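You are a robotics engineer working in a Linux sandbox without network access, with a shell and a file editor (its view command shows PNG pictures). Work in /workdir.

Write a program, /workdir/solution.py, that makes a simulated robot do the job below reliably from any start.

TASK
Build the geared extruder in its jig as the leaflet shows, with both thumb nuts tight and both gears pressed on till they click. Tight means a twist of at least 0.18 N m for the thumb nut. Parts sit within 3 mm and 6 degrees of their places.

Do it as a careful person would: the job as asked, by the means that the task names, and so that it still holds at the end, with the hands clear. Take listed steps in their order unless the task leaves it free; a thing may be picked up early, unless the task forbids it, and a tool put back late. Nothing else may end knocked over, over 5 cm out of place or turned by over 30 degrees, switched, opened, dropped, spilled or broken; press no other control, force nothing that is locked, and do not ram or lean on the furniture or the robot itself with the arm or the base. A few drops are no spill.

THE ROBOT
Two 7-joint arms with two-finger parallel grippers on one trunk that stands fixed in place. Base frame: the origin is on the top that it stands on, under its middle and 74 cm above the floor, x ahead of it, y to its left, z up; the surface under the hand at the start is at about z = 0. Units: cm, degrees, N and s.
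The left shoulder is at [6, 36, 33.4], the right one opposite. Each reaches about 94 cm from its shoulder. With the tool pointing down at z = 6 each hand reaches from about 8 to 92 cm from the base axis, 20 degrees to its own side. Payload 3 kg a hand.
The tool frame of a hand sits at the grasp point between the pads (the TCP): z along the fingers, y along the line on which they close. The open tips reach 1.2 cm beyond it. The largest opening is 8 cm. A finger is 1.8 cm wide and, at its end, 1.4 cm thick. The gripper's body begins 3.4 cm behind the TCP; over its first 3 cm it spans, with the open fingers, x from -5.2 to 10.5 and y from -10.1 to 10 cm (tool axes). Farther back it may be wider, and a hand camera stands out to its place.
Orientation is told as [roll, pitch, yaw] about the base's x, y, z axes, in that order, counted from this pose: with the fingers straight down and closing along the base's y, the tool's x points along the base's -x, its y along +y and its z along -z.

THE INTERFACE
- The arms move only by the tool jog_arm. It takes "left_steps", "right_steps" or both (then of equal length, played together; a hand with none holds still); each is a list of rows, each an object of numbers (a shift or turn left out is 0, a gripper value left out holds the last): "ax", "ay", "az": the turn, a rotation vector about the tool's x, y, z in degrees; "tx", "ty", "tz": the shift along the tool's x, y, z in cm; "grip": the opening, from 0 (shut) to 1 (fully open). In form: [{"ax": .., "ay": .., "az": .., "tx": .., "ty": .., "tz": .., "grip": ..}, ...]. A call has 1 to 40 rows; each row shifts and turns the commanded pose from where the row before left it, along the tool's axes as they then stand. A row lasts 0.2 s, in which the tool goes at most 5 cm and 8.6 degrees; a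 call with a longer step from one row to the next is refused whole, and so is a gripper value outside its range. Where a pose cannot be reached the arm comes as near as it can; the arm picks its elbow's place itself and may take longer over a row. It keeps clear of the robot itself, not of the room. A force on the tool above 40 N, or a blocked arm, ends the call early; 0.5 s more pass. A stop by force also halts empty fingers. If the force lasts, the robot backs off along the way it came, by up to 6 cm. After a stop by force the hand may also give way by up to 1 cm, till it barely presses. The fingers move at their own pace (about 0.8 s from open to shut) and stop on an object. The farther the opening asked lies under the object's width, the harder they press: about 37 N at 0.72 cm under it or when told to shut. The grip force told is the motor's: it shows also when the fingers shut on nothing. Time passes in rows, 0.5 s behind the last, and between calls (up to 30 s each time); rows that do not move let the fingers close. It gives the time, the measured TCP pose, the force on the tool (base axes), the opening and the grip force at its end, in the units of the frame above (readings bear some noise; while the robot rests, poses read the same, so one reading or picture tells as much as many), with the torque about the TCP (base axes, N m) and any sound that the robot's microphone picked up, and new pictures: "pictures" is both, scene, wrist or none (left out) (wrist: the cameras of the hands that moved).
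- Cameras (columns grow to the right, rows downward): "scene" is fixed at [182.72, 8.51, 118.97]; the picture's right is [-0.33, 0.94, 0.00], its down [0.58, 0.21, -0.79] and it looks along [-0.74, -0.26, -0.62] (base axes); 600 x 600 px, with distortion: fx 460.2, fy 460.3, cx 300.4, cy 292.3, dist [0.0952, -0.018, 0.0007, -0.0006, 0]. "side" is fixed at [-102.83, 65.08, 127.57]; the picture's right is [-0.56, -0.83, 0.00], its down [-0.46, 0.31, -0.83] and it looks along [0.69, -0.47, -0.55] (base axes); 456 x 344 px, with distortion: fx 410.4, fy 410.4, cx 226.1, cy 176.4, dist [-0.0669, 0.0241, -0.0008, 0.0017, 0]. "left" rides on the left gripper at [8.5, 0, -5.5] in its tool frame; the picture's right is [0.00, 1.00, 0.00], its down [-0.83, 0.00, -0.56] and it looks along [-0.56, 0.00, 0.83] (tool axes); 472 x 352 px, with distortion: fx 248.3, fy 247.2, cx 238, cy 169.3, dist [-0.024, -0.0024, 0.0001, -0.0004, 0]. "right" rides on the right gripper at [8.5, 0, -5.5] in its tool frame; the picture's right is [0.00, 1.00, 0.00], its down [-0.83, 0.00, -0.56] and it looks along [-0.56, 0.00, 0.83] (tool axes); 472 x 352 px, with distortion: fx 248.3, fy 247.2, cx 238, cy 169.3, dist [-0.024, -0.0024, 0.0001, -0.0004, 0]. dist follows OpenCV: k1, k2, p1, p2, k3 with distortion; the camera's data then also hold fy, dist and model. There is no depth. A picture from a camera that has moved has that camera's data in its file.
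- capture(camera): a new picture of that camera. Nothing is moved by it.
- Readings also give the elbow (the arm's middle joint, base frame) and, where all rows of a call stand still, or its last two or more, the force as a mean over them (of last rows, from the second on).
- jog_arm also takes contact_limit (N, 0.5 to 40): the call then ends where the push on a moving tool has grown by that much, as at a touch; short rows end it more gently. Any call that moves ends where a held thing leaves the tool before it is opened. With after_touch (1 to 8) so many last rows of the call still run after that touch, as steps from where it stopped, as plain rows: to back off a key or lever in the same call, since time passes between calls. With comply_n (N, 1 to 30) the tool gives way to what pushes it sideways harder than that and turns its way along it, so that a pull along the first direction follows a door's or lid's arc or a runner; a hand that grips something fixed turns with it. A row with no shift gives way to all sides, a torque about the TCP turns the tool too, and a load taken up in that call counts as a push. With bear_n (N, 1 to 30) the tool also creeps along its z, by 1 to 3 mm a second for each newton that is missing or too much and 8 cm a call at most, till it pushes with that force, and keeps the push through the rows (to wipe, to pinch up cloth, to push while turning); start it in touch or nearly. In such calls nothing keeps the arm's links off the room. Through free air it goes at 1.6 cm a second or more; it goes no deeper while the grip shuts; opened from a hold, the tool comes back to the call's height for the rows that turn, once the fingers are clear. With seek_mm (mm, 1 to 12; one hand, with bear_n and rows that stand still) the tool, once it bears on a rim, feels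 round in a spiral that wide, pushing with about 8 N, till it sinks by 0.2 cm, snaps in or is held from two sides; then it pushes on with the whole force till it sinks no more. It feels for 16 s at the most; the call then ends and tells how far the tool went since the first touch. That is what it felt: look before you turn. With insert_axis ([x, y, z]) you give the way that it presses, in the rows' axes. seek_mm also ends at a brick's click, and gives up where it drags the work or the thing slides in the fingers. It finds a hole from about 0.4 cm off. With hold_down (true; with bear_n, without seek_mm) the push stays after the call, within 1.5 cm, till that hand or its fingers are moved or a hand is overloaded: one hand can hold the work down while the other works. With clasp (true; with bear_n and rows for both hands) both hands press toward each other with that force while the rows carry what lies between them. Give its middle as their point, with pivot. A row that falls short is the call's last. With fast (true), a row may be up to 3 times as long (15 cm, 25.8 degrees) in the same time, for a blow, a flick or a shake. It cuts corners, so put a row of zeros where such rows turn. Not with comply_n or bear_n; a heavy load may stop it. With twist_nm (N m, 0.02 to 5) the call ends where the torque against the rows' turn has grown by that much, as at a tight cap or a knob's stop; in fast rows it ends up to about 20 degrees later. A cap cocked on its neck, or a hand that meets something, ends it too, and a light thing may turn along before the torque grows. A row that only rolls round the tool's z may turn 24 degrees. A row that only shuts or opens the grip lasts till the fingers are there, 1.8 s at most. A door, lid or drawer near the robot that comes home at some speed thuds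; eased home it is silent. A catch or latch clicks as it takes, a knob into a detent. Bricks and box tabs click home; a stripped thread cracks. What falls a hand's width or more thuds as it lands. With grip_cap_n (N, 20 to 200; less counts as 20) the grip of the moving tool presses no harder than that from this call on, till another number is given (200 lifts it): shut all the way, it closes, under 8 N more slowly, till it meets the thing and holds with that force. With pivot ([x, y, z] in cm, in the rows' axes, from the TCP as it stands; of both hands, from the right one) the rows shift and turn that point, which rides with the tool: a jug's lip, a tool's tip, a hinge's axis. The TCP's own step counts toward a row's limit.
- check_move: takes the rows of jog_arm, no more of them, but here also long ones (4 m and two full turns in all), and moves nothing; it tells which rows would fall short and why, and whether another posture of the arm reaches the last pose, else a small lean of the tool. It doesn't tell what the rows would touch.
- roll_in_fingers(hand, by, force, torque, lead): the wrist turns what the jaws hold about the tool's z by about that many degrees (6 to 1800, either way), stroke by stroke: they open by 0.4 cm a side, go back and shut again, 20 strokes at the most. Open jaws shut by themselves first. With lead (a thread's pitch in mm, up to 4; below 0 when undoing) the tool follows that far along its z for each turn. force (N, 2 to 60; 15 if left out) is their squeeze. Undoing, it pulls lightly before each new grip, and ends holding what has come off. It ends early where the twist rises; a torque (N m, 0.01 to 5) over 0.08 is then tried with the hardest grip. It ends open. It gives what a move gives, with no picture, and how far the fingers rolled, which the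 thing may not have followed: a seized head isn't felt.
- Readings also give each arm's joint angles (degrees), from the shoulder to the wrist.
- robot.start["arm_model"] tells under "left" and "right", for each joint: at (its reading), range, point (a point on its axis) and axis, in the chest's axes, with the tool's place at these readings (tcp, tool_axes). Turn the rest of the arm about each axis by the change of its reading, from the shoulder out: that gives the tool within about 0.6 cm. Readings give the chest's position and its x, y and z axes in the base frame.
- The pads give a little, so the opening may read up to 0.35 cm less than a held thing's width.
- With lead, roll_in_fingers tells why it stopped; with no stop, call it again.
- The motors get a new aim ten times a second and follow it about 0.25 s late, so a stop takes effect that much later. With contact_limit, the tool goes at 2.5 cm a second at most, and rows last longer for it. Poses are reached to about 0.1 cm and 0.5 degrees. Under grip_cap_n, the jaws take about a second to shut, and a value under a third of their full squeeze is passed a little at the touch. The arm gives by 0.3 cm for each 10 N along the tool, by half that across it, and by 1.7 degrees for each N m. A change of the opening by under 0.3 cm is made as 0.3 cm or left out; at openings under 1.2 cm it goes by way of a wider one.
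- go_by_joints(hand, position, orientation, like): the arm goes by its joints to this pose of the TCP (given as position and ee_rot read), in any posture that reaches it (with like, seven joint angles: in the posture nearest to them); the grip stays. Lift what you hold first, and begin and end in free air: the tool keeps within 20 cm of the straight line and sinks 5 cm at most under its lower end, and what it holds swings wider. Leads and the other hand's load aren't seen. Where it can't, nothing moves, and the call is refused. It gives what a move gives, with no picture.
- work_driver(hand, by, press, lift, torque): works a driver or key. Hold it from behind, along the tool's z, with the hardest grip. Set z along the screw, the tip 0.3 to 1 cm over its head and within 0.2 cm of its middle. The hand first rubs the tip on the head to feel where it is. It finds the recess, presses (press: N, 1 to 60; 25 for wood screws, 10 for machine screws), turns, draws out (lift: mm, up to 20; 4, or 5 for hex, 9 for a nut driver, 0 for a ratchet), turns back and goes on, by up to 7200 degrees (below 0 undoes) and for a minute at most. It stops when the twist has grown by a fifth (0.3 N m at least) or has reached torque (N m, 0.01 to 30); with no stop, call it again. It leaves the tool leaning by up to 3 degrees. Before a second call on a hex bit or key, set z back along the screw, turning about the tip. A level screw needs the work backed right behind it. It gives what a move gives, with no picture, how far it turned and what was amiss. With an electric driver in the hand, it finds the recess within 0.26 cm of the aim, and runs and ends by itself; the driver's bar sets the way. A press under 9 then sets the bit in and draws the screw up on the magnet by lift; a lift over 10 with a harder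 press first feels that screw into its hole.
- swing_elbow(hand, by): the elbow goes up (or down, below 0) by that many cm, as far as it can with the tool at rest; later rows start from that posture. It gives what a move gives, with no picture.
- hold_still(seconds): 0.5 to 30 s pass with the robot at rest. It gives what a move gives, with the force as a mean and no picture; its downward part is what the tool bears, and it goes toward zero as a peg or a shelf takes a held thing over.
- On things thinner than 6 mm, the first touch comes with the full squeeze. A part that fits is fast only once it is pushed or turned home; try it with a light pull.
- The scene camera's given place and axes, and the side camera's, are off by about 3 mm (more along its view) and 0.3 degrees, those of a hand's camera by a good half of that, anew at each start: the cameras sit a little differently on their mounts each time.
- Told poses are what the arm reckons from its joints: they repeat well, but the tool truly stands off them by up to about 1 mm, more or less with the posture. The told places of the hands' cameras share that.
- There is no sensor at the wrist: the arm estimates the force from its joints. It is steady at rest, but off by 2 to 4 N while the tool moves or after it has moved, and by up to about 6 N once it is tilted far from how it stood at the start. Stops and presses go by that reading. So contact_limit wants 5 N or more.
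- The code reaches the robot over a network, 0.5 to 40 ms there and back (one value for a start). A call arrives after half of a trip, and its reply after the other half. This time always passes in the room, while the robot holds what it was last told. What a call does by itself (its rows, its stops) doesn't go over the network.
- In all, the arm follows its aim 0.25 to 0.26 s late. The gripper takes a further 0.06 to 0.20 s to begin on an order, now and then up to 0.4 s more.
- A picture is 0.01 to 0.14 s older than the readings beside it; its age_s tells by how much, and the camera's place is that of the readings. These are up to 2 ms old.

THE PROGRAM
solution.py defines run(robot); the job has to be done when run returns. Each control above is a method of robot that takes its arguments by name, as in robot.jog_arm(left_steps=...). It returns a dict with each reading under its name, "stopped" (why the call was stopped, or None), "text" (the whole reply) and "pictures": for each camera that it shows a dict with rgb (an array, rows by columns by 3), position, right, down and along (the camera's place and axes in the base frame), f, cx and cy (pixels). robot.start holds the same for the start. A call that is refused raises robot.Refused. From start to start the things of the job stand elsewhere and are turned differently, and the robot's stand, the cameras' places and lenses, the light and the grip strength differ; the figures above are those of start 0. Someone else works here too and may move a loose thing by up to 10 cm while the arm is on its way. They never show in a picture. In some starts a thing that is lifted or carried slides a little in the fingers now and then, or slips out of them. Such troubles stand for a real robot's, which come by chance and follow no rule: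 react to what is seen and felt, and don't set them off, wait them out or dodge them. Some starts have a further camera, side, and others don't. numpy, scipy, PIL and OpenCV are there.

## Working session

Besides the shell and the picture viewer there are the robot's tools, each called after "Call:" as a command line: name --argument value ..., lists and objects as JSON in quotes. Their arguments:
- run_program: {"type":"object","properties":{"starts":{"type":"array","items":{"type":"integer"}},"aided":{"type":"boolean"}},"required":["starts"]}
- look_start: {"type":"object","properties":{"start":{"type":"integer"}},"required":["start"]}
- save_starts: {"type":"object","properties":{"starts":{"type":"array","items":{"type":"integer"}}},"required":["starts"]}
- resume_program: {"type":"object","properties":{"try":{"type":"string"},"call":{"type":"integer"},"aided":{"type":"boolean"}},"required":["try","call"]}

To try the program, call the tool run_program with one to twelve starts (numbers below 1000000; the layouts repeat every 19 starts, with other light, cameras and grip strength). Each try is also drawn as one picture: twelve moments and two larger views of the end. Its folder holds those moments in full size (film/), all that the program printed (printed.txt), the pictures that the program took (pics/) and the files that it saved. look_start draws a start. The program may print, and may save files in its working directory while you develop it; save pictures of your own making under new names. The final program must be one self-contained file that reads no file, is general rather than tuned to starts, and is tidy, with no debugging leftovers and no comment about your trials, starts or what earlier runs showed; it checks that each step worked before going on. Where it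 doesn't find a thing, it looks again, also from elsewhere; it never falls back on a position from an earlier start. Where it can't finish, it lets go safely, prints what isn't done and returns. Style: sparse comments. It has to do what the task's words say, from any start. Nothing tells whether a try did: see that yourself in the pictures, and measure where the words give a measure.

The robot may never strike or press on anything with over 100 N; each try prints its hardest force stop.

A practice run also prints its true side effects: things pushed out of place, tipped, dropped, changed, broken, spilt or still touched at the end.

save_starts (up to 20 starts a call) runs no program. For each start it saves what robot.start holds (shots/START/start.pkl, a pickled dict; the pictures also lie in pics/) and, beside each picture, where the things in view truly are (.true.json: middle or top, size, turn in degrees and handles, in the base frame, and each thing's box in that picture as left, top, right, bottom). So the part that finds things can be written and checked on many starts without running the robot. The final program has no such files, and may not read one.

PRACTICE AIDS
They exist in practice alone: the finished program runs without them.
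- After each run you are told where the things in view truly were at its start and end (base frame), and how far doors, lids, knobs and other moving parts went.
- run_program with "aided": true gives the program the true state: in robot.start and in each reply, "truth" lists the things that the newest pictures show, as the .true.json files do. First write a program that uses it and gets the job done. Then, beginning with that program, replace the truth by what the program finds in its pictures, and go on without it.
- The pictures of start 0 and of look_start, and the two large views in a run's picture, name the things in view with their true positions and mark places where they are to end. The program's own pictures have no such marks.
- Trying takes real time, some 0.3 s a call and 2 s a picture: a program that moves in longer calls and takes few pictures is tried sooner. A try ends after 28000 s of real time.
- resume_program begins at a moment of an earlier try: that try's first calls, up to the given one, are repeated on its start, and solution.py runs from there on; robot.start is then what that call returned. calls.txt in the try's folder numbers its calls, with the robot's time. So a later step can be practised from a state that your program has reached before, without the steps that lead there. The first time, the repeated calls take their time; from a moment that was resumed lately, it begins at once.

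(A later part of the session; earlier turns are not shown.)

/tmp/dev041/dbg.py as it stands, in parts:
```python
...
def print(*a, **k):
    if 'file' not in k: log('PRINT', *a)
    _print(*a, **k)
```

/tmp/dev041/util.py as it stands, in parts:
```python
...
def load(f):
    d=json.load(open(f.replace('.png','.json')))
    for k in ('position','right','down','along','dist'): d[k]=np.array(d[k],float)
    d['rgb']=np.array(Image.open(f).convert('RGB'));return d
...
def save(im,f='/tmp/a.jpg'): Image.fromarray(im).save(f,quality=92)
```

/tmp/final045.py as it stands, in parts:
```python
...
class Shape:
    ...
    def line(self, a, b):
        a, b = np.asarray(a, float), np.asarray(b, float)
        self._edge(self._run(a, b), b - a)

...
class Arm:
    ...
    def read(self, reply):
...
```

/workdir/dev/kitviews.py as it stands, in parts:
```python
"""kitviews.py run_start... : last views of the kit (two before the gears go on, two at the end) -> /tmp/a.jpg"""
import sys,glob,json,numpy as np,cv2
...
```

```bash
cd /workdir; cat dev/dbg.py | head -80; python3 - <<'E'
import glob,json,numpy as np
r='runs/053_start224'
L=[l.split() for l in open(r+'/calls.txt')]
t=np.array([0]+[float(l[1]) for l in L]);d=np.diff(t)
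fs=sorted(glob.glob(r+'/pics/*.json'),key=lambda f:int(f.split('/')[-1].split('_')[0]))
print(len(fs));print(open(fs[10]).read())
print([f.split('/')[-1][:-5] for f in fs])
E
```

```text
# ================================================================ development hooks
import pickle, time, base64, zlib, traceback
from PIL import Image
np.set_printoptions(precision=2, suppress=True, linewidth=200)
D = dict(calls=0, truth={}, n=0, t0=time.time(), clock=0, b=None)
NM = {'motor': 'extruder motor', 'bearing': 'sealed bearing', 'spring': 'idler spring'}
KINDS = {k.name: k for k in WANTED}
LOG = open('log.txt', 'w', buffering=1); EVENTS = []
def log(*a): print('[%d %.0f]' % (D['calls'], D['clock']), ' '.join(' '.join(map(str, a)).split()).replace('[ ', '[').replace(' ]', ']').replace(',', ''), file=LOG)
class Spy:
    def __init__(s, r):
        s.r = r; s.start = dict(r.start); s.Refused = r.Refused
        if STATE: s.start['pictures'] = {k: dict(position=[0, 0, 0], right=EX, down=EY, along=EZ) for k in ('left', 'right')}
    def __getattr__(s, name):
        def call(**k):
            o = getattr(s.r, name)(**k); D['calls'] += 1; D['clock'] = o.get('clock', D['clock']); D['last'] = o
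            tr = o.get('truth')
            if tr and o.get('pictures'): D['truth'] = tr['things'] if isinstance(tr, dict) else tr
            known = ('stops so', 'stopped', 'text', 'clock', 'pictures', 'truth', 'chest', 'head')
            std = ('position', 'ee_rot', 'ft_force', 'wrist_torque', 'finger_gap', 'grasp_force', 'joint angles', 'elbow')
            extra = {a: b for a, b in o.items() if not a.startswith(known) and not a.endswith(std) and 'mean' not in a and 'joints allow' not in a}
            if o['stopped'] or extra or 'seek_mm' in k or k.get('bear_n') in (1, 30) or name != 'jog_arm':
                if name == 'swing_elbow': extra = {}
                h = k.get('hand') or ('left' if 'left_steps' in k else 'right')
                log('   ', name[:4] * (name != 'jog_arm'), {a: b for a, b in k.items() if 'steps' not in a and (a, b) != ('contact_limit', 6)} or '', ('TOUCH' if 'as much as was asked' in o['stopped'] else 'SANK' if 'it sank' in o['stopped'] else 'STOP:' + o['stopped'][:150]) if o['stopped'] else '', {a[-22:]: b for a, b in extra.items()} or '',
                    'p', o.get(h + '_position'), 'F', o.get(h + '_ft_force'), 'Tz', o.get(h + '_wrist_torque', [0] * 3)[2], 'gap', o.get(h + '_finger_gap'), o.get(h + '_joint angles') if 'reach' in str(extra) else '')
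            for a in D['b'].arms if D['b'] else ():
                if a.side + '_steps' in k or k.get('hand') == a.side:
                    a.read(o); u = unit(a._wrist(a.T)[0] - a.shoulder); sw = angle_between(np.cross(u, EZ), np.cross(u, a.elbow - a.shoulder))
                    if sw > 30 or abs(a.joints[4]) > 60: log('ELBOW', a.side, '%.0f' % sw, a.T[:3, 3].round(), 'bend %.0f %.0f' % a.bend(a.T), np.rint(a.joints).astype(int))
            return o
        return call
def snap(tag, views, bodies, centre=None, size=130):
    D['n'] += 1; ims = []
    W = D['b'].world
    for v in views:
        im = cv2.resize(v.image.clip(0, 255).astype(np.uint8), None, fx=2, fy=2, interpolation=cv2.INTER_CUBIC)
        for (b, T), col in zip(bodies, ((0, 255, 255), (255, 0, 255), (0, 255, 0))):
            for p in Sight(v, b.kind, b.middle(), [o for o in W.bodies(b) if o.kind is not COVER], 8).edges(T)[1]:
                x, y = np.rint((p + .5) * 2 - .5).astype(int); im[y:y + 2, x:x + 2] = col
        c = (v.project(apply(bodies[0][1], bodies[0][0].shape.middle())).clip(size, v.size - size) * 2).astype(int)
        ims.append(im[c[1] - 2 * size:c[1] + 2 * size, c[0] - 2 * size:c[0] + 2 * size])
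    if ims: Image.fromarray(np.concatenate(ims, 1)).save('d%03d_%s.jpg' % (D['calls'], tag), quality=88)
def brief(T): return '%s yaw %.1f tilt %.1f' % (T[:3, 3], yaw_of(T), angle_between(EZ, T[:3, 2]))
def terr(kind, T):
    c = [t for t in D['truth'] if t['name'] == NM.get(kind.name, kind.name)]
    if not c: return ''
    m = apply(T, kind.shape.middle()); t = min(c, key=lambda t: norm(m - t['centre']))
    return '| true %s yaw %s tilt %s err %s' % (t['centre'], t.get('yaw'), t.get('tilt'), m - t['centre'])
def hook(cls, name):
    def deco(f):
        orig = getattr(cls, name)
        setattr(cls, name, lambda *a, **k: f(orig, *a, **k))
    return deco
def dump(b):
    w = b.world
    return dict(calls=D['calls'], frame=w.frame.T, board=w.board.T, leaflet=w.leaflet.T, arm=b.arms.index(b.arm),
                parts=[(p.kind.name, p.T, p.seat) for p in w.parts], built={n: w.parts.index(p) for n, p in b.built.items()}, order=D.get('order', 0), worked=[p.worked for p in w.parts], locked=[p.locked for p in w.parts],
                arms=[(a.mount, a.calibrated, a.woods, w.parts.index(a.load) if a.load else None, a.held) for a in b.arms])
def restore(b, s):
    w = b.world = World(s['frame']); w.board.T = s['board']; w.leaflet.T = s['leaflet']; b.arm = b.arms[s['arm']]; D['calls'] = s['calls']
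    for n, T, seat in s['parts']:
        w.parts.append(Body(KINDS[n], T)); w.parts[-1].seat = seat
    b.built = {n: w.parts[i] for n, i in s['built'].items()}; D['skip'] = s['order']
    for p, p.worked in zip(w.parts, s['worked']): pass
    for p, p.locked in zip(w.parts, s.get('locked', s['worked'])): pass
    for a, (a.mount, a.calibrated, a.woods, load, a.held) in zip(b.arms, s['arms']):
        a.load = None if load is None else w.parts[load]
    b.arm.width = b.arm.gap
def keep(b): pickle.dump(dump(b), open('state%03d.pkl' % D['calls'], 'wb'))
#HOOKS
_print = print
def print(*a, **k):
    if 'file' not in k: log('PRINT', *a)
    _print(*a, **k)
144
{"position": [33.73, 0.01, 28.88], "right": [-0.0024, 1.0, -0.0079], "down": [0.9692, 0.0042, 0.2464], "along": [0.2465, -0.0071, -0.9692], "f": 248.3, "cx": 238.0, "cy": 169.3, "fy": 247.2, "dist": [-0.024, -0.0024, 0.0001, -0.0004, 0], "model": "radial", "age_s": 0.046}
['000_left', '000_scene', '000_side', '000_right', '006_left', '009_left', '011_left', '014_left', '016_left', '019_left', '021_left', '024_left', '027_left', '030_left', '032_left', '035_left', '042_left', '045_left', '057_left', '061_left', '064_left', '066_left', '069_left', '076_left', '078_left', '086_left', '089_left', '102_left', '104_left', '107_left', '109_left', '111_left', '118_left', '121_left', '129_left', '131_left', '133_left', '140_left', '142_left', '150_left', '152_left', '155_left', '161_left', '163_left', '171_left', '173_left', '176_left', '182_left', '184_left', '193_left', '195_left', '198_left', '200_left', '203_left', '209_left', '211_left', '219_left', '221_left', '224_left', '230_left', '232_left', '240_left', '242_left', '246_right', '248_right', '251_right', '253_right', '256_right', '258_right', '260_right', '267_right',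 '269_right', '277_right', '280_right', '291_right', '293_right', '296_right', '298_right', '301_left', '303_left', '306_left', '312_left', '314_left', '321_left', '323_left', '326_left', '328_left', '330_left', '336_left', '339_left', '346_left', '348_left', '350_left', '352_left', '354_left', '361_left', '363_left', '370_left', '372_left', '376_right', '378_right', '380_right', '386_right', '388_right', '399_right', '401_right', '453_right', '455_right', '457_right', '459_right', '461_right', '467_right', '469_right', '477_right', '479_right', '481_right', '487_right', '489_right', '499_right', '501_right', '552_right', '554_right', '556_right', '558_right', '561_left', '563_left', '565_left', '572_left', '574_left', '582_left', '584_left', '595_left', '597_left', '599_left', '601_left', '604_left', '610_left', '612_left', '619_left', '621_left', '632_left', '634_left', '636_left', '639_left']
```

```bash
cd /workdir; python3 - <<'E'
import glob,json,numpy as np
r='runs/053_start224'
L=[l.split() for l in open(r+'/calls.txt')]
t=np.array([0]+[float(l[1]) for l in L]);d=np.diff(t)
fs=sorted([f for f in glob.glob(r+'/pics/*.json') if '/000_' not in f],key=lambda f:int(f.split('/')[-1].split('_')[0]))
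looks=[i for i in range(len(d)) if d[i]<0.85 and L[i][3]=='jog_arm']
print(len(looks),len(fs))
k=0;line=[];prev=0
for i in range(len(d)):
    line.append('%.1f'%d[i]+('s' if L[i][3]!='jog_arm' else ''))
    if i in looks and k<len(fs):
        j=json.load(open(fs[k]));p=np.array(j['position']);a=np.array(j['along']);q=p+a*(3-p[2])/a[2]
        print(i+1,fs[k].split('/')[-1][:-5],q[:2].round().astype(int),'z%.0f'%p[2],'|',' '.join(line[:-1]));line=[];k+=1
print(line)
E
```

```text
140 140
5 006_left [50  0] z42 | 1.6 1.5 3.1 2.6
7 009_left [48  6] z20 | 3.2
9 011_left [48  6] z18 | 2.0
11 014_left [48  5] z18 | 3.6
13 016_left [47  6] z18 | 3.4
15 019_left [22  0] z29 | 7.9
17 021_left [40  0] z29 | 2.3
19 024_left [58  0] z29 | 2.3
22 027_left [69  0] z29 | 2.0 0.8s
24 030_left [41 -2] z17 | 27.3
26 032_left [41 -2] z17 | 3.5
28 035_left [41 -1] z16 | 7.2
34 042_left [41  1] z12 | 1.5 2.0 3.5 1.6 2.4
36 045_left [50  6] z14 | 5.2
45 057_left [51  6] z20 | 4.6 2.2 18.7 1.6 1.1 2.4 1.3 3.4
48 061_left [50  6] z18 | 4.9 1.5s
50 064_left [71 -3] z14 | 7.4
52 066_left [70 -2] z14 | 3.3
54 069_left [69  0] z11 | 3.8
60 076_left [69 -1] z12 | 1.6 1.9 1.5 1.4 2.1
62 078_left [44  6] z12 | 5.7
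69 086_left [47  6] z15 | 3.3 2.3 1.5 2.3 1.5 1.3
71 089_left [46  5] z15 | 3.5
82 102_left [47  6] z15 | 6.5 1.6 1.9 2.3 2.4 2.3 2.4 2.1 1.5 1.4
84 104_left [46  5] z15 | 3.4
86 107_left [64 -4] z16 | 4.7
88 109_left [65 -3] z16 | 3.5
90 111_left [64 -2] z14 | 4.8
96 118_left [64 -2] z13 | 1.8 2.0 2.3 1.5 2.4
98 121_left [46  6] z15 | 4.8
105 129_left [48  6] z18 | 3.4 3.0 0.9 2.3 1.8 1.3
107 131_left [47  4] z18 | 3.5
109 133_left [46  5] z17 | 6.8
115 140_left [46  6] z16 | 1.4 2.0 2.3 1.3 2.4
117 142_left [46  6] z15 | 3.6
124 150_left [48  6] z18 | 3.1 2.9 1.0 2.3 1.6 1.3
126 152_left [46  4] z18 | 3.5
128 155_left [46  5] z17 | 6.8
134 161_left [46  6] z16 | 1.6 2.0 2.5 1.1 2.2
136 163_left [46  6] z15 | 3.6
143 171_left [48  6] z18 | 3.2 3.1 1.4 2.4 1.5 1.3
145 173_left [47  4] z18 | 3.4
147 176_left [46  5] z16 | 7.0
153 182_left [46  6] z16 | 1.6 2.0 2.3 1.2 2.1
155 184_left [46  6] z15 | 3.6
163 193_left [48  6] z18 | 3.2 2.9 7.7 0.9 2.4 1.5 1.3
165 195_left [47  4] z18 | 3.5
167 198_left [73 10] z15 | 12.9
169 200_left [74 10] z15 | 3.5
171 203_left [69  9] z10 | 18.4
177 209_left [69  9] z10 | 3.2 1.9 2.0 1.3 2.4
179 211_left [32 -3] z14 | 8.3
186 219_left [33 -6] z15 | 2.1 2.6 1.1 2.3 1.6 3.0
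188 221_left [34 -7] z15 | 3.5
190 224_left [33 -7] z11 | 8.8
196 230_left [33 -7] z11 | 1.7 1.9 2.4 1.1 2.4
198 232_left [44  5] z13 | 4.4
205 240_left [44  6] z17 | 2.5 4.1 1.3 2.4 1.5 2.3
207 242_left [45  7] z17 | 3.8
211 246_right [48  6] z20 | 6.8 1.7s 5.5
213 248_right [48  6] z18 | 2.1
215 251_right [48  6] z18 | 3.7
217 253_right [47  6] z18 | 3.5
220 256_right [77 -3] z14 | 4.8 1.0s
222 258_right [76 -4] z13 | 3.2
224 260_right [74 -6] z11 | 4.4
230 267_right [74 -5] z12 | 1.8 2.0 1.7 1.3 2.2
232 269_right [43  6] z14 | 7.0
240 277_right [46  6] z17 | 3.3 2.4 7.1 1.4 2.4 1.5 1.3
242 280_right [45  7] z17 | 3.2
253 291_right [46  6] z17 | 5.4 1.5 2.0 2.3 2.4 2.3 2.3 2.2 1.5 1.6
255 293_right [45  7] z17 | 3.5
257 296_right [44  7] z17 | 4.6
259 298_right [44  6] z18 | 3.5
262 301_left [65  7] z13 | 14.9 4.2
264 303_left [66  8] z13 | 3.4
266 306_left [62  6] z10 | 10.3
272 312_left [62  6] z11 | 2.1 1.9 1.8 1.3 2.1
274 314_left [42 10] z14 | 7.3
281 321_left [42  7] z16 | 2.3 2.6 0.9 2.3 1.4 2.4
283 323_left [41  8] z16 | 3.4
285 326_left [67 -8] z14 | 9.2
287 328_left [66 -7] z13 | 3.5
289 330_left [68 -9] z11 | 9.6
295 336_left [67 -9] z12 | 1.5 1.9 1.7 1.4 2.1
297 339_left [46  9] z14 | 6.8
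304 346_left [46  8] z16 | 2.4 2.5 1.4 2.3 1.6 2.1
306 348_left [45  8] z16 | 3.5
308 350_left [48 -9] z17 | 8.2
310 352_left [48 -9] z17 | 3.4
312 354_left [45 -9] z11 | 4.6
318 361_left [45 -9] z11 | 2.5 1.9 2.0 1.6 2.1
320 363_left [49  6] z16 | 4.7
327 370_left [49  5] z21 | 3.6 6.8 0.9 2.3 1.4 3.0
329 372_left [47  4] z21 | 3.5
332 376_right [56 12] z14 | 8.2 6.5
334 378_right [58 13] z13 | 5.3
336 380_right [56 10] z11 | 7.4
342 386_right [56 10] z11 | 1.8 1.9 2.0 1.1 2.3
344 388_right [41  6] z16 | 4.5
354 399_right [44  5] z19 | 2.7 2.2 16.9 1.5 3.4 1.5 2.4 1.5 2.8
356 401_right [43  8] z19 | 3.5
405 453_right [43  8] z19 | 9.8 1.5 2.0 2.1 3.2 2.9 4.3 1.7 3.3 1.8 3.4 1.7 3.5 1.8 3.5 2.3 4.3 2.3 4.0 2.2 3.5 1.9 4.4 1.7 4.4 1.9 5.0 2.2 4.0 1.7 4.8 2.7 3.9 1.8 4.4 2.1 4.4 1.8 3.4 1.9 3.3 1.0 3.1 1.1 1.1 2.4 1.5 1.6
407 455_right [39  8] z19 | 3.5
409 457_right [ 22 -16] z13 | 11.0
411 459_right [ 20 -16] z15 | 3.5
413 461_right [ 19 -18] z13 | 6.0
419 467_right [ 19 -18] z13 | 1.4 1.9 2.0 1.3 2.4
421 469_right [26 -1] z12 | 4.2
428 477_right [25  1] z13 | 2.1 2.6 1.1 2.4 1.3 2.0
430 479_right [24  1] z13 | 3.5
432 481_right [25 -1] z11 | 5.0
438 487_right [25 -1] z11 | 1.6 1.9 2.0 1.5 2.4
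440 489_right [54  6] z15 | 5.9
449 499_right [57  5] z19 | 3.4 1.7 15.9 3.4 1.5 2.4 1.3 2.7
451 501_right [56  8] z19 | 3.5
500 552_right [57  8] z19 | 10.0 1.3 2.0 2.1 3.2 1.7 3.6 1.8 4.2 2.5 4.3 1.7 3.7 1.8 3.5 1.8 3.7 3.1 3.3 1.9 3.5 2.2 3.4 1.9 3.5 2.2 3.6 2.1 3.5 2.2 3.4 2.2 3.2 1.7 3.7 2.2 3.4 2.2 3.3 3.3 3.2 1.7 3.1 2.1 1.2 2.3 1.6 1.5
502 554_right [53  8] z19 | 3.5
504 556_right [45  9] z16 | 5.3
506 558_right [46  9] z16 | 3.4
509 561_left [ 49 -14] z14 | 22.2 5.4
511 563_left [ 50 -15] z14 | 3.4
513 565_left [ 50 -12] z11 | 4.4
519 572_left [ 50 -13] z12 | 2.1 2.0 1.9 1.3 2.2
521 574_left [52  6] z18 | 4.5
529 582_left [54  6] z19 | 3.1 2.0 4.1 1.5 2.3 1.6 1.3
531 584_left [51  3] z19 | 3.5
542 595_left [54  6] z19 | 5.8 1.5 2.0 2.3 2.4 2.3 2.3 2.2 1.7 1.4
544 597_left [51  3] z19 | 3.4
546 599_left [21 -6] z15 | 6.3
548 601_left [20 -6] z15 | 3.4
550 604_left [22 -4] z11 | 7.0
556 610_left [22 -4] z12 | 3.2 2.0 1.7 1.3 2.2
558 612_left [48  6] z18 | 6.9
565 619_left [49  6] z20 | 2.5 4.9 1.2 2.3 1.6 1.6
567 621_left [47  3] z20 | 3.5
578 632_left [49  6] z20 | 5.5 1.6 1.9 2.4 1.8 2.4 2.3 2.1 1.6 1.4
580 634_left [47  3] z20 | 3.5
582 636_left [46  8] z16 | 5.0
584 639_left [47  8] z16 | 3.4
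['17.2']
```

```bash
cd /workdir; cat > dev/strip.py <<'E'
"""strip.py run x,y,z n n n ... : crops round a point -> /tmp/a.jpg"""
import sys,glob,json,numpy as np,cv2
from PIL import Image
r=sys.argv[1];P=np.array([float(x) for x in sys.argv[2].split(',')]);ims=[]
for n in sys.argv[3:]:
    f=glob.glob(f'/workdir/runs/{r}/pics/{int(n):03d}_*.png')[0];j=json.load(open(f[:-3]+'json'));d=P-j['position'];z=d@j['along']
    u,v=238+248*(d@j['right'])/z,169+248*(d@j['down'])/z;k=z/14*2.2
    im=cv2.warpAffine(np.array(Image.open(f).convert('RGB')),np.array([[k,0,160-k*u],[0,k,160-k*v]]),(320,320),flags=cv2.INTER_CUBIC)
    cv2.putText(im,f.split('/')[-1][:-4],(3,14),0,.5,(255,255,255),1);ims.append(im)
ims+=[ims[0]*0]*(-len(ims)%4)
Image.fromarray(np.vstack([np.hstack(ims[i:i+4]) for i in range(0,len(ims),4)])).save('/tmp/a.jpg',quality=88)
E
python3 dev/strip.py 053_start224 46.5,6,5 102 104 121 129 131 133 150 152 171 173 193 195
```

```text
(no output)
```

View /tmp/a.jpg

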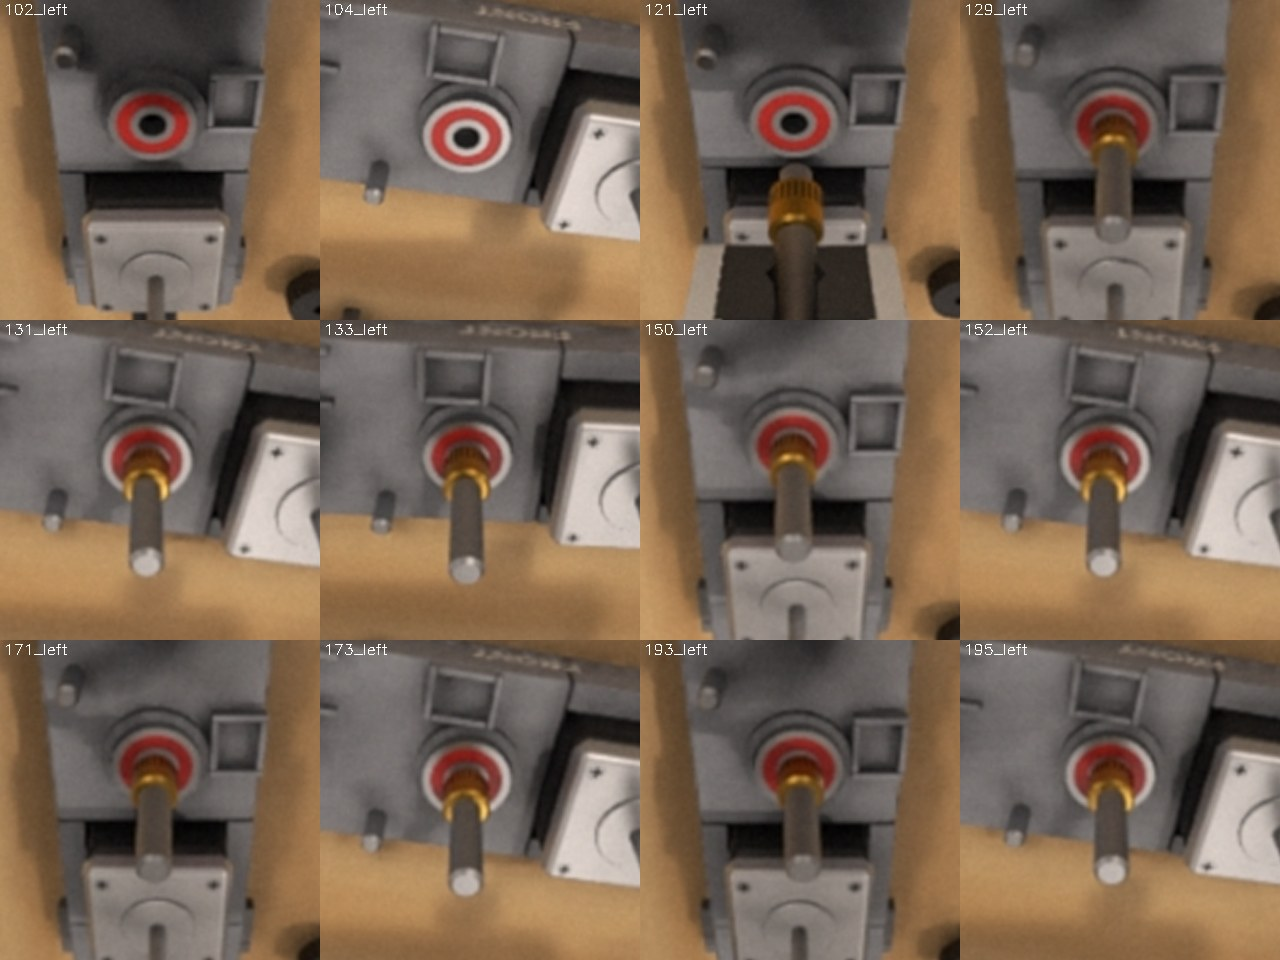

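```bash
cd /workdir; cat > dev/phases.py <<'E'
import glob,json,numpy as np,sys
def groups(r):
    L=[l.split() for l in open(r+'/calls.txt')]
    t=np.array([0]+[float(l[1]) for l in L]);d=np.diff(t)
    line=[];out=[]
    for i in range(len(d)):
        if d[i]<0.85 and L[i][3]=='jog_arm' and (line or not out):
            out.append((i+1,line));line=[]
        elif L[i][3]=='jog_arm': line.append(round(float(d[i]),1))
    return out
if __name__=='__main__':
  stops={'053_start222':40,'053_start224':82,'053_start229':'40x2','049_start212':40,'049_start215':40,'046_start205':40,'045_start193':40,'045_start194':44}
  for r in sorted(glob.glob('runs/053_*')+glob.glob('runs/049_*')+glob.glob('runs/046_*')+glob.glob('runs/045_*')):
    s=[]
    for n,g in groups(r):
        if 10<=len(g)<=11 and sum(2.25<x<2.45 for x in g[3:7])>=2 and max(g[1:])<4:
            if any(not 2.25<x<2.45 for x in g[3:7]): s.append((n,g[3:-2]))
    print(r[5:],stops.get(r[5:],''),s)
E
python3 dev/phases.py
```

```text
045_start185  []
045_start186  [(195, [2.4, 2.3, 2.2, 2.4, 2.1])]
045_start187  []
045_start188  []
045_start189  []
045_start190  []
045_start191  []
045_start192  []
045_start193 40 [(81, [2.3, 2.3, 2.3, 1.2, 2.1])]
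045_start194 44 [(80, [2.3, 2.3, 2.4, 1.0, 2.1])]
045_start195  []
045_start196  []
046_start197  []
046_start198  []
046_start199  []
046_start200  []
046_start201  []
046_start202  []
046_start203  [(613, [0.9, 2.4, 2.3, 2.3, 2.3, 2.1])]
046_start205 40 [(195, [2.4, 2.3, 0.9, 2.4, 2.1])]
046_start206  []
046_start207  []
046_start208  []
049_start209  []
049_start210  [(81, [2.3, 2.4, 2.2, 2.4, 2.1])]
049_start211  []
049_start212 40 [(81, [2.4, 2.3, 2.3, 1.1, 2.1])]
049_start213  []
049_start214  []
049_start215 40 []
049_start216  []
049_start217  []
049_start218  []
049_start219  []
049_start220  []
053_start216  []
053_start221  []
053_start222 40 [(81, [2.3, 2.3, 2.3, 1.1, 2.1])]
053_start223  []
053_start224 82 [(578, [2.4, 1.8, 2.4, 2.3, 2.1])]
053_start225  []
053_start226  []
053_start227  []
053_start228  []
053_start229 40x2 []
053_start235  []
053_start236  []
```

```bash
cd /workdir; md5sum solution.py dev/final053.py.txt; sed -n 566,579p runs/053_start224/calls.txt; cat > solution.py <<'E'
def run(robot):
    print(robot.start["stopped"])
    print(robot.start["text"][:1500])
E
```

```text
f96c5ce824c0681285c8e1424c29a70b  solution.py
f96c5ce824c0681285c8e1424c29a70b  dev/final053.py.txt
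566 1476.0 s jog_arm
567 1476.7 s jog_arm
568 1482.2 s jog_arm
569 1483.8 s jog_arm
570 1485.7 s jog_arm
571 1488.1 s jog_arm
572 1489.9 s jog_arm
573 1492.3 s jog_arm
574 1494.6 s jog_arm
575 1496.7 s jog_arm
576 1498.3 s jog_arm
577 1499.7 s jog_arm
578 1500.4 s jog_arm
579 1503.9 s jog_arm
```

Call:
resume_program --try "053_start224" --call 572 --aided true

```text
start 224: the program ran to its end; ended at 1490 s after 0 calls; force stops 1, the hardest at 82 N; side effects: ex gear is still touched; picture: runs/054_start224/film.png
truly, at the start (base frame, cm): extruder motor middle [40.7, -1.3, 4.0], turned -176.0 degrees; sealed bearing middle [75.7, -3.0, 2.0], turned 180.0 degrees; drive shaft middle [64.2, -3.0, 3.4], turned 180.0 degrees; idler arm middle [73.1, 10.1, 2.0], turned -32.0 degrees; sealed bearing middle [70.2, -3.0, 2.0], turned 180.0 degrees; idler spring middle [65.5, 7.0, 1.4], turned -72.0 degrees; filament guide middle [66.0, -7.8, 1.8], turned 56.0 degrees; cover plate middle [47.7, -9.0, 2.1], turned -180.0 degrees; thumb nut middle [20.4, -15.3, 1.6], turned -149.0 degrees; thumb nut middle [56.6, 12.9, 1.6], turned -156.0 degrees; small gear middle [49.0, -15.0, 1.9], turned 93.0 degrees; large gear middle [20.3, -6.1, 1.9], turned 170.0 degrees; extruder leaflet middle [45.2, -31.1, 13.3], turned 178.0 degrees; extruder frame middle [47.7, 6.0, 3.6], turned -180.0 degrees; extruder kit board middle [47.7, -1.5, 1.0], turned -180.0 degrees
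truly, at the end (base frame, cm): extruder motor middle [50.9, 6.0, 4.5], turned -91.0 degrees; sealed bearing middle [44.4, 5.9, 4.2], turned 117.0 degrees; drive shaft middle [46.4, 5.9, 5.5], turned 165.0 degrees; idler arm middle [44.1, 6.7, 4.0], turned 178.0 degrees; sealed bearing middle [46.4, 5.9, 3.4], turned 151.0 degrees; idler spring middle [42.3, 7.8, 3.6], turned -180.0 degrees; filament guide middle [45.9, 8.7, 4.0], turned -180.0 degrees; cover plate middle [47.7, 5.9, 5.5], turned -180.0 degrees; thumb nut middle [54.3, 6.0, 6.6], turned -67.0 degrees; thumb nut middle [41.2, 5.9, 6.6], turned -103.0 degrees; small gear middle [50.9, 5.9, 7.0], turned -161.0 degrees; large gear middle [46.5, 5.9, 7.0], turned -70.0 degrees; extruder frame middle [47.7, 5.9, 3.6], turned -180.0 degrees; extruder kit board middle [47.6, -1.5, 1.0], turned -180.0 degrees; extruder leaflet middle [45.2, -31.1, 13.3], turned 178.0 degrees
stopped in row 7 (left hand): the force on the tool passed its limit at 82 N (the readings are from after the stop); the commanded pose is now the measured one
clock: 1489.9
left_position: [46.46, 5.97, 9.29]
left_ee_rot: [0.0, -0.1, -1.1]
left_ft_force: [-0.6, 2.0, 7.3]
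left_mean force: [-1.21, 0.94, 18.78]
left_wrist_torque: [-0.03, -0.08, 0.04]
left_finger_gap: 1.18
left_grasp_force: 0.7
left_joint angles: [50.9, 18.2, -13.2, 136.5, 9.2, 26.0, 28.9]
left_elbow: [18.49, 23.59, 60.9]
right_position: [50.22, -43.91, 34.03]
right_ee_rot: [-0.4, 0.2, 0.2]
right_ft_force: [0.5, -0.7, -1.3]
right_mean force: [0.5, -0.66, -1.31]
right_wrist_torque: [0.15, 0.15, 0.22]
right_finger_gap: 7.96
right_grasp_force: 0.1
right_joint angles: [-2.0, -17.3, -7.5, 136.0, -3.0, 61.4, -7.9]
right_elbow: [4.41, -37.0, 66.0]
left joints allow a turn about the tool's z of: [290.0, -120.0]
chest position: [-0.0, 0.01, 33.4]
chest axes: [[1.0, 0.0, 0.0001], [0.0, 1.0, 0.0], [-0.0001, 0.0, 1.0]]
heard: snap
stops so far: 1, the hardest at 82 N
stopped in row 7 (left hand): the force on the tool passed its limit at 82 N (the readings are from after the stop); the commanded pose is now the measured one
```

```bash
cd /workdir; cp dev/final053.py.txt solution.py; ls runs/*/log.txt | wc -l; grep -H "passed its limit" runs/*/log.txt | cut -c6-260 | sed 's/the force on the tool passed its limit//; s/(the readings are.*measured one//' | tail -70
```

```text
126
024_start0/log.txt:[86 221] STOP:stopped in row 2 (left hand):  at 42 N (the readings are from after the stop); the commanded pose is now the mea {'stops so far': '1 the hardest at 42 N'} p [46.57 5.98 5.06] F [0.0 -1
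024_start0/log.txt:[516 1300] STOP:stopped in row 2 (left hand):  at 48 N (the readings are from after the stop); the commanded pose is now the mea {'stops so far': '2 the hardest at 48 N'} p [51.1 5.85 9.3] F [-0.3 -
024_start1/log.txt:[186 465] STOP:stopped in row 2 (right hand):  at 40 N (the readings are from after the stop); the commanded pose is now the me {'stops so far': '1 the hardest at 40 N'} p [44.53 6.16 5.89] F [-0.5 
024_start2/log.txt:[361 933] STOP:stopped in row 13 (right hand):  at 44 N (the readings are from after the stop); the commanded pose is now the m {'stops so far': '1 the hardest at 44 N'} p [25.92 2.15 7.8] F [0.0 -1
024_start2/log.txt:[361 933] PRINT thumb nut: the arm did not get there (stopped in row 13 (right hand):  at 44 N )
024_start2/log.txt:[406 1029] STOP:stopped in row 10 (right hand):  at 44 N (the readings are from after the stop); the commanded pose is now the m {'stops so far': '2 the hardest at 44 N'} p [27.35 3.16 8.37] F [0.9 
024_start2/log.txt:[406 1029] PRINT first thumb nut: the arm did not get there (stopped in row 10 (right hand):  at 44 N )
024_start2/log.txt:[408 1034] STOP:stopped in row 9 (right hand):  at 58 N (the readings are from after the stop); the commanded pose is now the me {'stops so far': '3 the hardest at 58 N'} p [25.82 2.16 7.05] F [-1.3
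024_start2/log.txt:[408 1034] PRINT thumb nut: the arm did not get there (stopped in row 9 (right hand):  at 58 N )
024_start2/log.txt:[455 1159] STOP:stopped in row 13 (right hand):  at 51 N (the readings are from after the stop); the commanded pose is now the m {'stops so far': '4 the hardest at 58 N'} p [26.08 2.52 7.6] F [3.4 -
024_start2/log.txt:[455 1159] PRINT first thumb nut: the arm did not get there (stopped in row 13 (right hand):  at 51 N )
024_start2/log.txt:[457 1163] STOP:stopped in row 5 (right hand):  at 69 N (the readings are from after the stop); the commanded pose is now the me {'stops so far': '5 the hardest at 69 N'} p [25.87 2.09 7.91] F [1.0 
024_start2/log.txt:[457 1163] PRINT thumb nut: the arm did not get there (stopped in row 5 (right hand):  at 69 N )
024_start6/log.txt:[90 267] STOP:stopped in row 2 (left hand):  at 40 N (the readings are from after the stop); the commanded pose is now the mea {'stops so far': '1 the hardest at 40 N'} p [46.43 6.0 5.07] F [-0.1 0.
024_start6/log.txt:[210 546] STOP:stopped in row 2 (right hand):  at 45 N (the readings are from after the stop); the commanded pose is now the me {'stops so far': '2 the hardest at 45 N'} p [44.56 6.08 5.86] F [-0.6 
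026_start3/log.txt:[508 1363] STOP:stopped in row 14 (left hand):  at 53 N (the readings are from after the stop); the commanded pose is now the me p [58.6 -3.17 7.63] F [1.9 -0.5 1.4] Tz -0.21 gap 2.35
026_start3/log.txt:[508 1363] PRINT second thumb nut: the arm did not get there (stopped in row 14 (left hand):  at 53 N )
026_start3/log.txt:[510 1367] STOP:stopped in row 8 (left hand):  at 47 N (the readings are from after the stop); the commanded pose is now the mea p [58.34 -3.72 7.34] F [0.2 -2.1 0.2] Tz -0.13 gap 2.35
026_start3/log.txt:[510 1367] PRINT thumb nut: the arm did not get there (stopped in row 8 (left hand):  at 47 N )
026_start3/log.txt:[548 1450] STOP:stopped in row 12 (left hand):  at 64 N (the readings are from after the stop); the commanded pose is now the me p [59.04 -1.96 7.81] F [-1.0 -1.2 2.0] Tz 0.01 gap 2.35
026_start3/log.txt:[548 1450] PRINT thumb nut: the arm did not get there (stopped in row 12 (left hand):  at 64 N )
026_start3/log.txt:[586 1530] STOP:stopped in row 12 (left hand):  at 54 N (the readings are from after the stop); the commanded pose is now the me p [58.77 -2.18 7.82] F [-0.3 -0.8 -0.5] Tz -0.08 gap 2.35
026_start3/log.txt:[586 1530] PRINT thumb nut: the arm did not get there (stopped in row 12 (left hand):  at 54 N )
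026_start3/log.txt:[624 1612] STOP:stopped in row 12 (left hand):  at 47 N (the readings are from after the stop); the commanded pose is now the me p [58.76 -2.25 7.76] F [0.2 -0.3 0.1] Tz -0.11 gap 2.35
026_start3/log.txt:[624 1612] PRINT thumb nut: the arm did not get there (stopped in row 12 (left hand):  at 47 N )
026_start3/log.txt:[662 1700] STOP:stopped in row 12 (left hand):  at 51 N (the readings are from after the stop); the commanded pose is now the me p [58.59 -2.38 7.85] F [-0.5 -1.0 -0.2] Tz 0.05 gap 2.35
026_start3/log.txt:[662 1700] PRINT thumb nut: the arm did not get there (stopped in row 12 (left hand):  at 51 N )
026_start3/log.txt:[700 1785] STOP:stopped in row 12 (left hand):  at 55 N (the readings are from after the stop); the commanded pose is now the me p [58.48 -2.21 7.44] F [-1.2 0.9 -0.5] Tz -0.05 gap 2.35
026_start3/log.txt:[700 1785] PRINT thumb nut: the arm did not get there (stopped in row 12 (left hand):  at 55 N )
026_start3/log.txt:[738 1870] STOP:stopped in row 12 (left hand):  at 42 N (the readings are from after the stop); the commanded pose is now the me p [58.55 -2.41 7.39] F [-0.7 -1.3 -3.6] Tz 0.02 gap 2.35
026_start3/log.txt:[738 1870] PRINT thumb nut: the arm did not get there (stopped in row 12 (left hand):  at 42 N )
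026_start3/log.txt:[776 1956] STOP:stopped in row 12 (left hand):  at 51 N (the readings are from after the stop); the commanded pose is now the me p [58.77 -2.0 7.57] F [-1.2 1.4 -0.2] Tz -0.06 gap 2.35
026_start3/log.txt:[776 1956] PRINT thumb nut: the arm did not get there (stopped in row 12 (left hand):  at 51 N )
026_start8/log.txt:[439 1124] STOP:stopped in row 11 (right hand):  at 54 N (the readings are from after the stop); the commanded pose is now the m p [38.07 -2.17 8.47] F [-2.6 1.5 0.8] Tz -0.26 gap 2.38
026_start8/log.txt:[439 1124] PRINT first thumb nut: the arm did not get there (stopped in row 11 (right hand):  at 54 N )
026_start8/log.txt:[441 1129] STOP:stopped in row 9 (right hand):  at 47 N (the readings are from after the stop); the commanded pose is now the me p [37.39 -2.04 7.75] F [-0.7 1.5 -5.3] Tz -0.25 gap 2.38
026_start8/log.txt:[441 1129] PRINT thumb nut: the arm did not get there (stopped in row 9 (right hand):  at 47 N )
026_start8/log.txt:[457 1164] STOP:stopped in row 9 (right hand):  at 67 N (the readings are from after the stop); the commanded pose is now the me p [37.17 -1.92 7.34] F [-1.3 -2.3 -7.4] Tz -0.34 gap 2.38
026_start8/log.txt:[457 1164] PRINT first thumb nut: the arm did not get there (stopped in row 9 (right hand):  at 67 N )
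026_start8/log.txt:[459 1168] STOP:stopped in row 8 (right hand):  at 49 N (the readings are from after the stop); the commanded pose is now the me p [36.82 -2.22 7.56] F [-2.3 2.6 0.7] Tz -0.12 gap 2.36
026_start8/log.txt:[459 1168] PRINT thumb nut: the arm did not get there (stopped in row 8 (right hand):  at 49 N )
026_start8/log.txt:[497 1245] STOP:stopped in row 10 (right hand):  at 53 N (the readings are from after the stop); the commanded pose is now the m p [36.96 -1.35 8.11] F [-0.2 4.2 -1.3] Tz -0.14 gap 2.38
026_start8/log.txt:[497 1245] PRINT thumb nut: the arm did not get there (stopped in row 10 (right hand):  at 53 N )
032_start48/log.txt:[104 271] {'bear_n': 1} STOP:stopped in row 3 (right hand):  at 40 N (the readings are from after the stop); the commanded pose is now the me p [46.48 5.99 5.03] F [-0.7 0.6 1.1] Tz 0.09 gap 1.16
033_start3/log.txt:[552 2126] STOP:stopped in row 19 (right hand):  at 46 N (the readings are from after the stop); the commanded pose is now the m p [33.94 -4.96 7.86] F [-2.9 2.2 1.7] Tz -0.19 gap 2.45
033_start3/log.txt:[552 2126] PRINT first thumb nut: the arm did not get there (stopped in row 19 (right hand):  at 46 N )
033_start3/log.txt:[554 2130] STOP:stopped in row 9 (right hand):  at 50 N (the readings are from after the stop); the commanded pose is now the me p [33.89 -5.3 6.84] F [-1.8 -0.8 4.4] Tz -0.21 gap 2.38
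033_start3/log.txt:[554 2130] PRINT thumb nut: the arm did not get there (stopped in row 9 (right hand):  at 50 N )
033_start3/log.txt:[592 2223] STOP:stopped in row 23 (right hand):  at 48 N (the readings are from after the stop); the commanded pose is now the m p [33.37 -6.06 6.89] F [-4.2 0.3 3.1] Tz 0.05 gap 2.4
033_start3/log.txt:[592 2223] PRINT thumb nut: the arm did not get there (stopped in row 23 (right hand):  at 48 N )
033_start3/log.txt:[632 2328] STOP:stopped in row 19 (right hand):  at 46 N (the readings are from after the stop); the commanded pose is now the m {' as far as the arm can': 'row 19 (row 19: joint 6 at its end (1 is 
033_start3/log.txt:[632 2328] PRINT thumb nut: the arm did not get there (stopped in row 19 (right hand):  at 46 N )
033_start3/log.txt:[667 2470] STOP:stopped in row 12 (left hand):  at 89 N (the readings are from after the stop); the commanded pose is now the me p [61.2 -0.21 2.63] F [1.1 1.9 4.4] Tz -0.11 gap 8.0
033_start3/log.txt:[667 2470] PRINT Looking at the thumb nut: the arm did not get there (stopped in row 12 (left hand):  at 89 N )
033_start8/log.txt:[103 268] {'bear_n': 1} STOP:stopped in row 3 (left hand):  at 40 N (the readings are from after the stop); the commanded pose is now the mea p [46.47 5.91 5.05] F [-1.3 -0.4 2.8] Tz -0.07 gap 1.16
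035_start104/log.txt:[395 1103] STOP:stopped in row 26 (right hand):  at 45 N (the readings are from after the stop); the commanded pose is now the m p [58.77 -6.36 8.56] F [0.1 0.1 2.8] Tz -0.09 gap 2.32
035_start104/log.txt:[395 1103] PRINT second thumb nut: the arm did not get there (stopped in row 26 (right hand):  at 45 N )
035_start104/log.txt:[397 1107] STOP:stopped in row 6 (right hand):  at 48 N (the readings are from after the stop); the commanded pose is now the me p [58.84 -6.27 8.39] F [-1.0 0.6 4.7] Tz -0.16 gap 2.35
035_start104/log.txt:[397 1107] PRINT thumb nut: the arm did not get there (stopped in row 6 (right hand):  at 48 N )
035_start104/log.txt:[452 1410] STOP:stopped in row 14 (left hand):  at 43 N (the readings are from after the stop); the commanded pose is now the me p [63.84 -8.36 7.98] F [0.5 1.8 2.2] Tz -0.19 gap 7.99
035_start104/log.txt:[452 1410] PRINT second thumb nut: the arm did not get there (stopped in row 14 (left hand):  at 43 N )
035_start104/log.txt:[669 2390] STOP:stopped in row 14 (right hand):  at 48 N (the readings are from after the stop); the commanded pose is now the m p [59.82 -6.63 9.15] F [0.4 -2.0 3.3] Tz 0.0 gap 2.32
035_start104/log.txt:[669 2390] PRINT second thumb nut: the arm did not get there (stopped in row 14 (right hand):  at 48 N )
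035_start67/log.txt:[766 2037] STOP:stopped in row 11 (right hand):  at 180 N (the readings are from after the stop); the commanded pose is now the p [46.04 6.52 6.75] F [-2.4 -1.8 -2.5] Tz 0.0 gap 7.99
035_start68/log.txt:[503 1725] {'bear_n': 9 'seek_mm': 4} STOP:stopped in row 3 (left hand):  at 40 N (the readings are from after the stop); the commanded pose is now the mea {' since the first touch': [0.05 0.22 -0.
035_start68/log.txt:[614 2067] {'bear_n': 9 'seek_mm': 3} STOP:stopped in row 3 (left hand):  at 40 N (the readings are from after the stop); the commanded pose is now the mea {' since the first touch': [0.11 0.02 0.0
035_start69/log.txt:[613 1812] STOP:stopped in row 11 (right hand):  at 43 N (the readings are from after the stop); the commanded pose is now the m p [37.16 -5.79 8.24] F [-0.6 -0.4 1.1] Tz 0.02 gap 2.35
035_start69/log.txt:[613 1812] PRINT thumb nut: the arm did not get there (stopped in row 11 (right hand):  at 43 N )
041_start158/log.txt:[78 203] {'bear_n': 1} STOP:stopped in row 3 (left hand):  at 40 N (the readings are from after the stop); the commanded pose is now the mea p [46.5 5.94 5.0] F [-1.4 1.5 -0.7] Tz -0.11 gap 1.22
044_start182/log.txt:[77 231] {'bear_n': 1} STOP:stopped in row 3 (left hand):  at 40 N (the readings are from after the stop); the commanded pose is now the mea p [46.4 5.98 5.06] F [-1.8 -0.4 1.0] Tz 0.02 gap 1.22
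```

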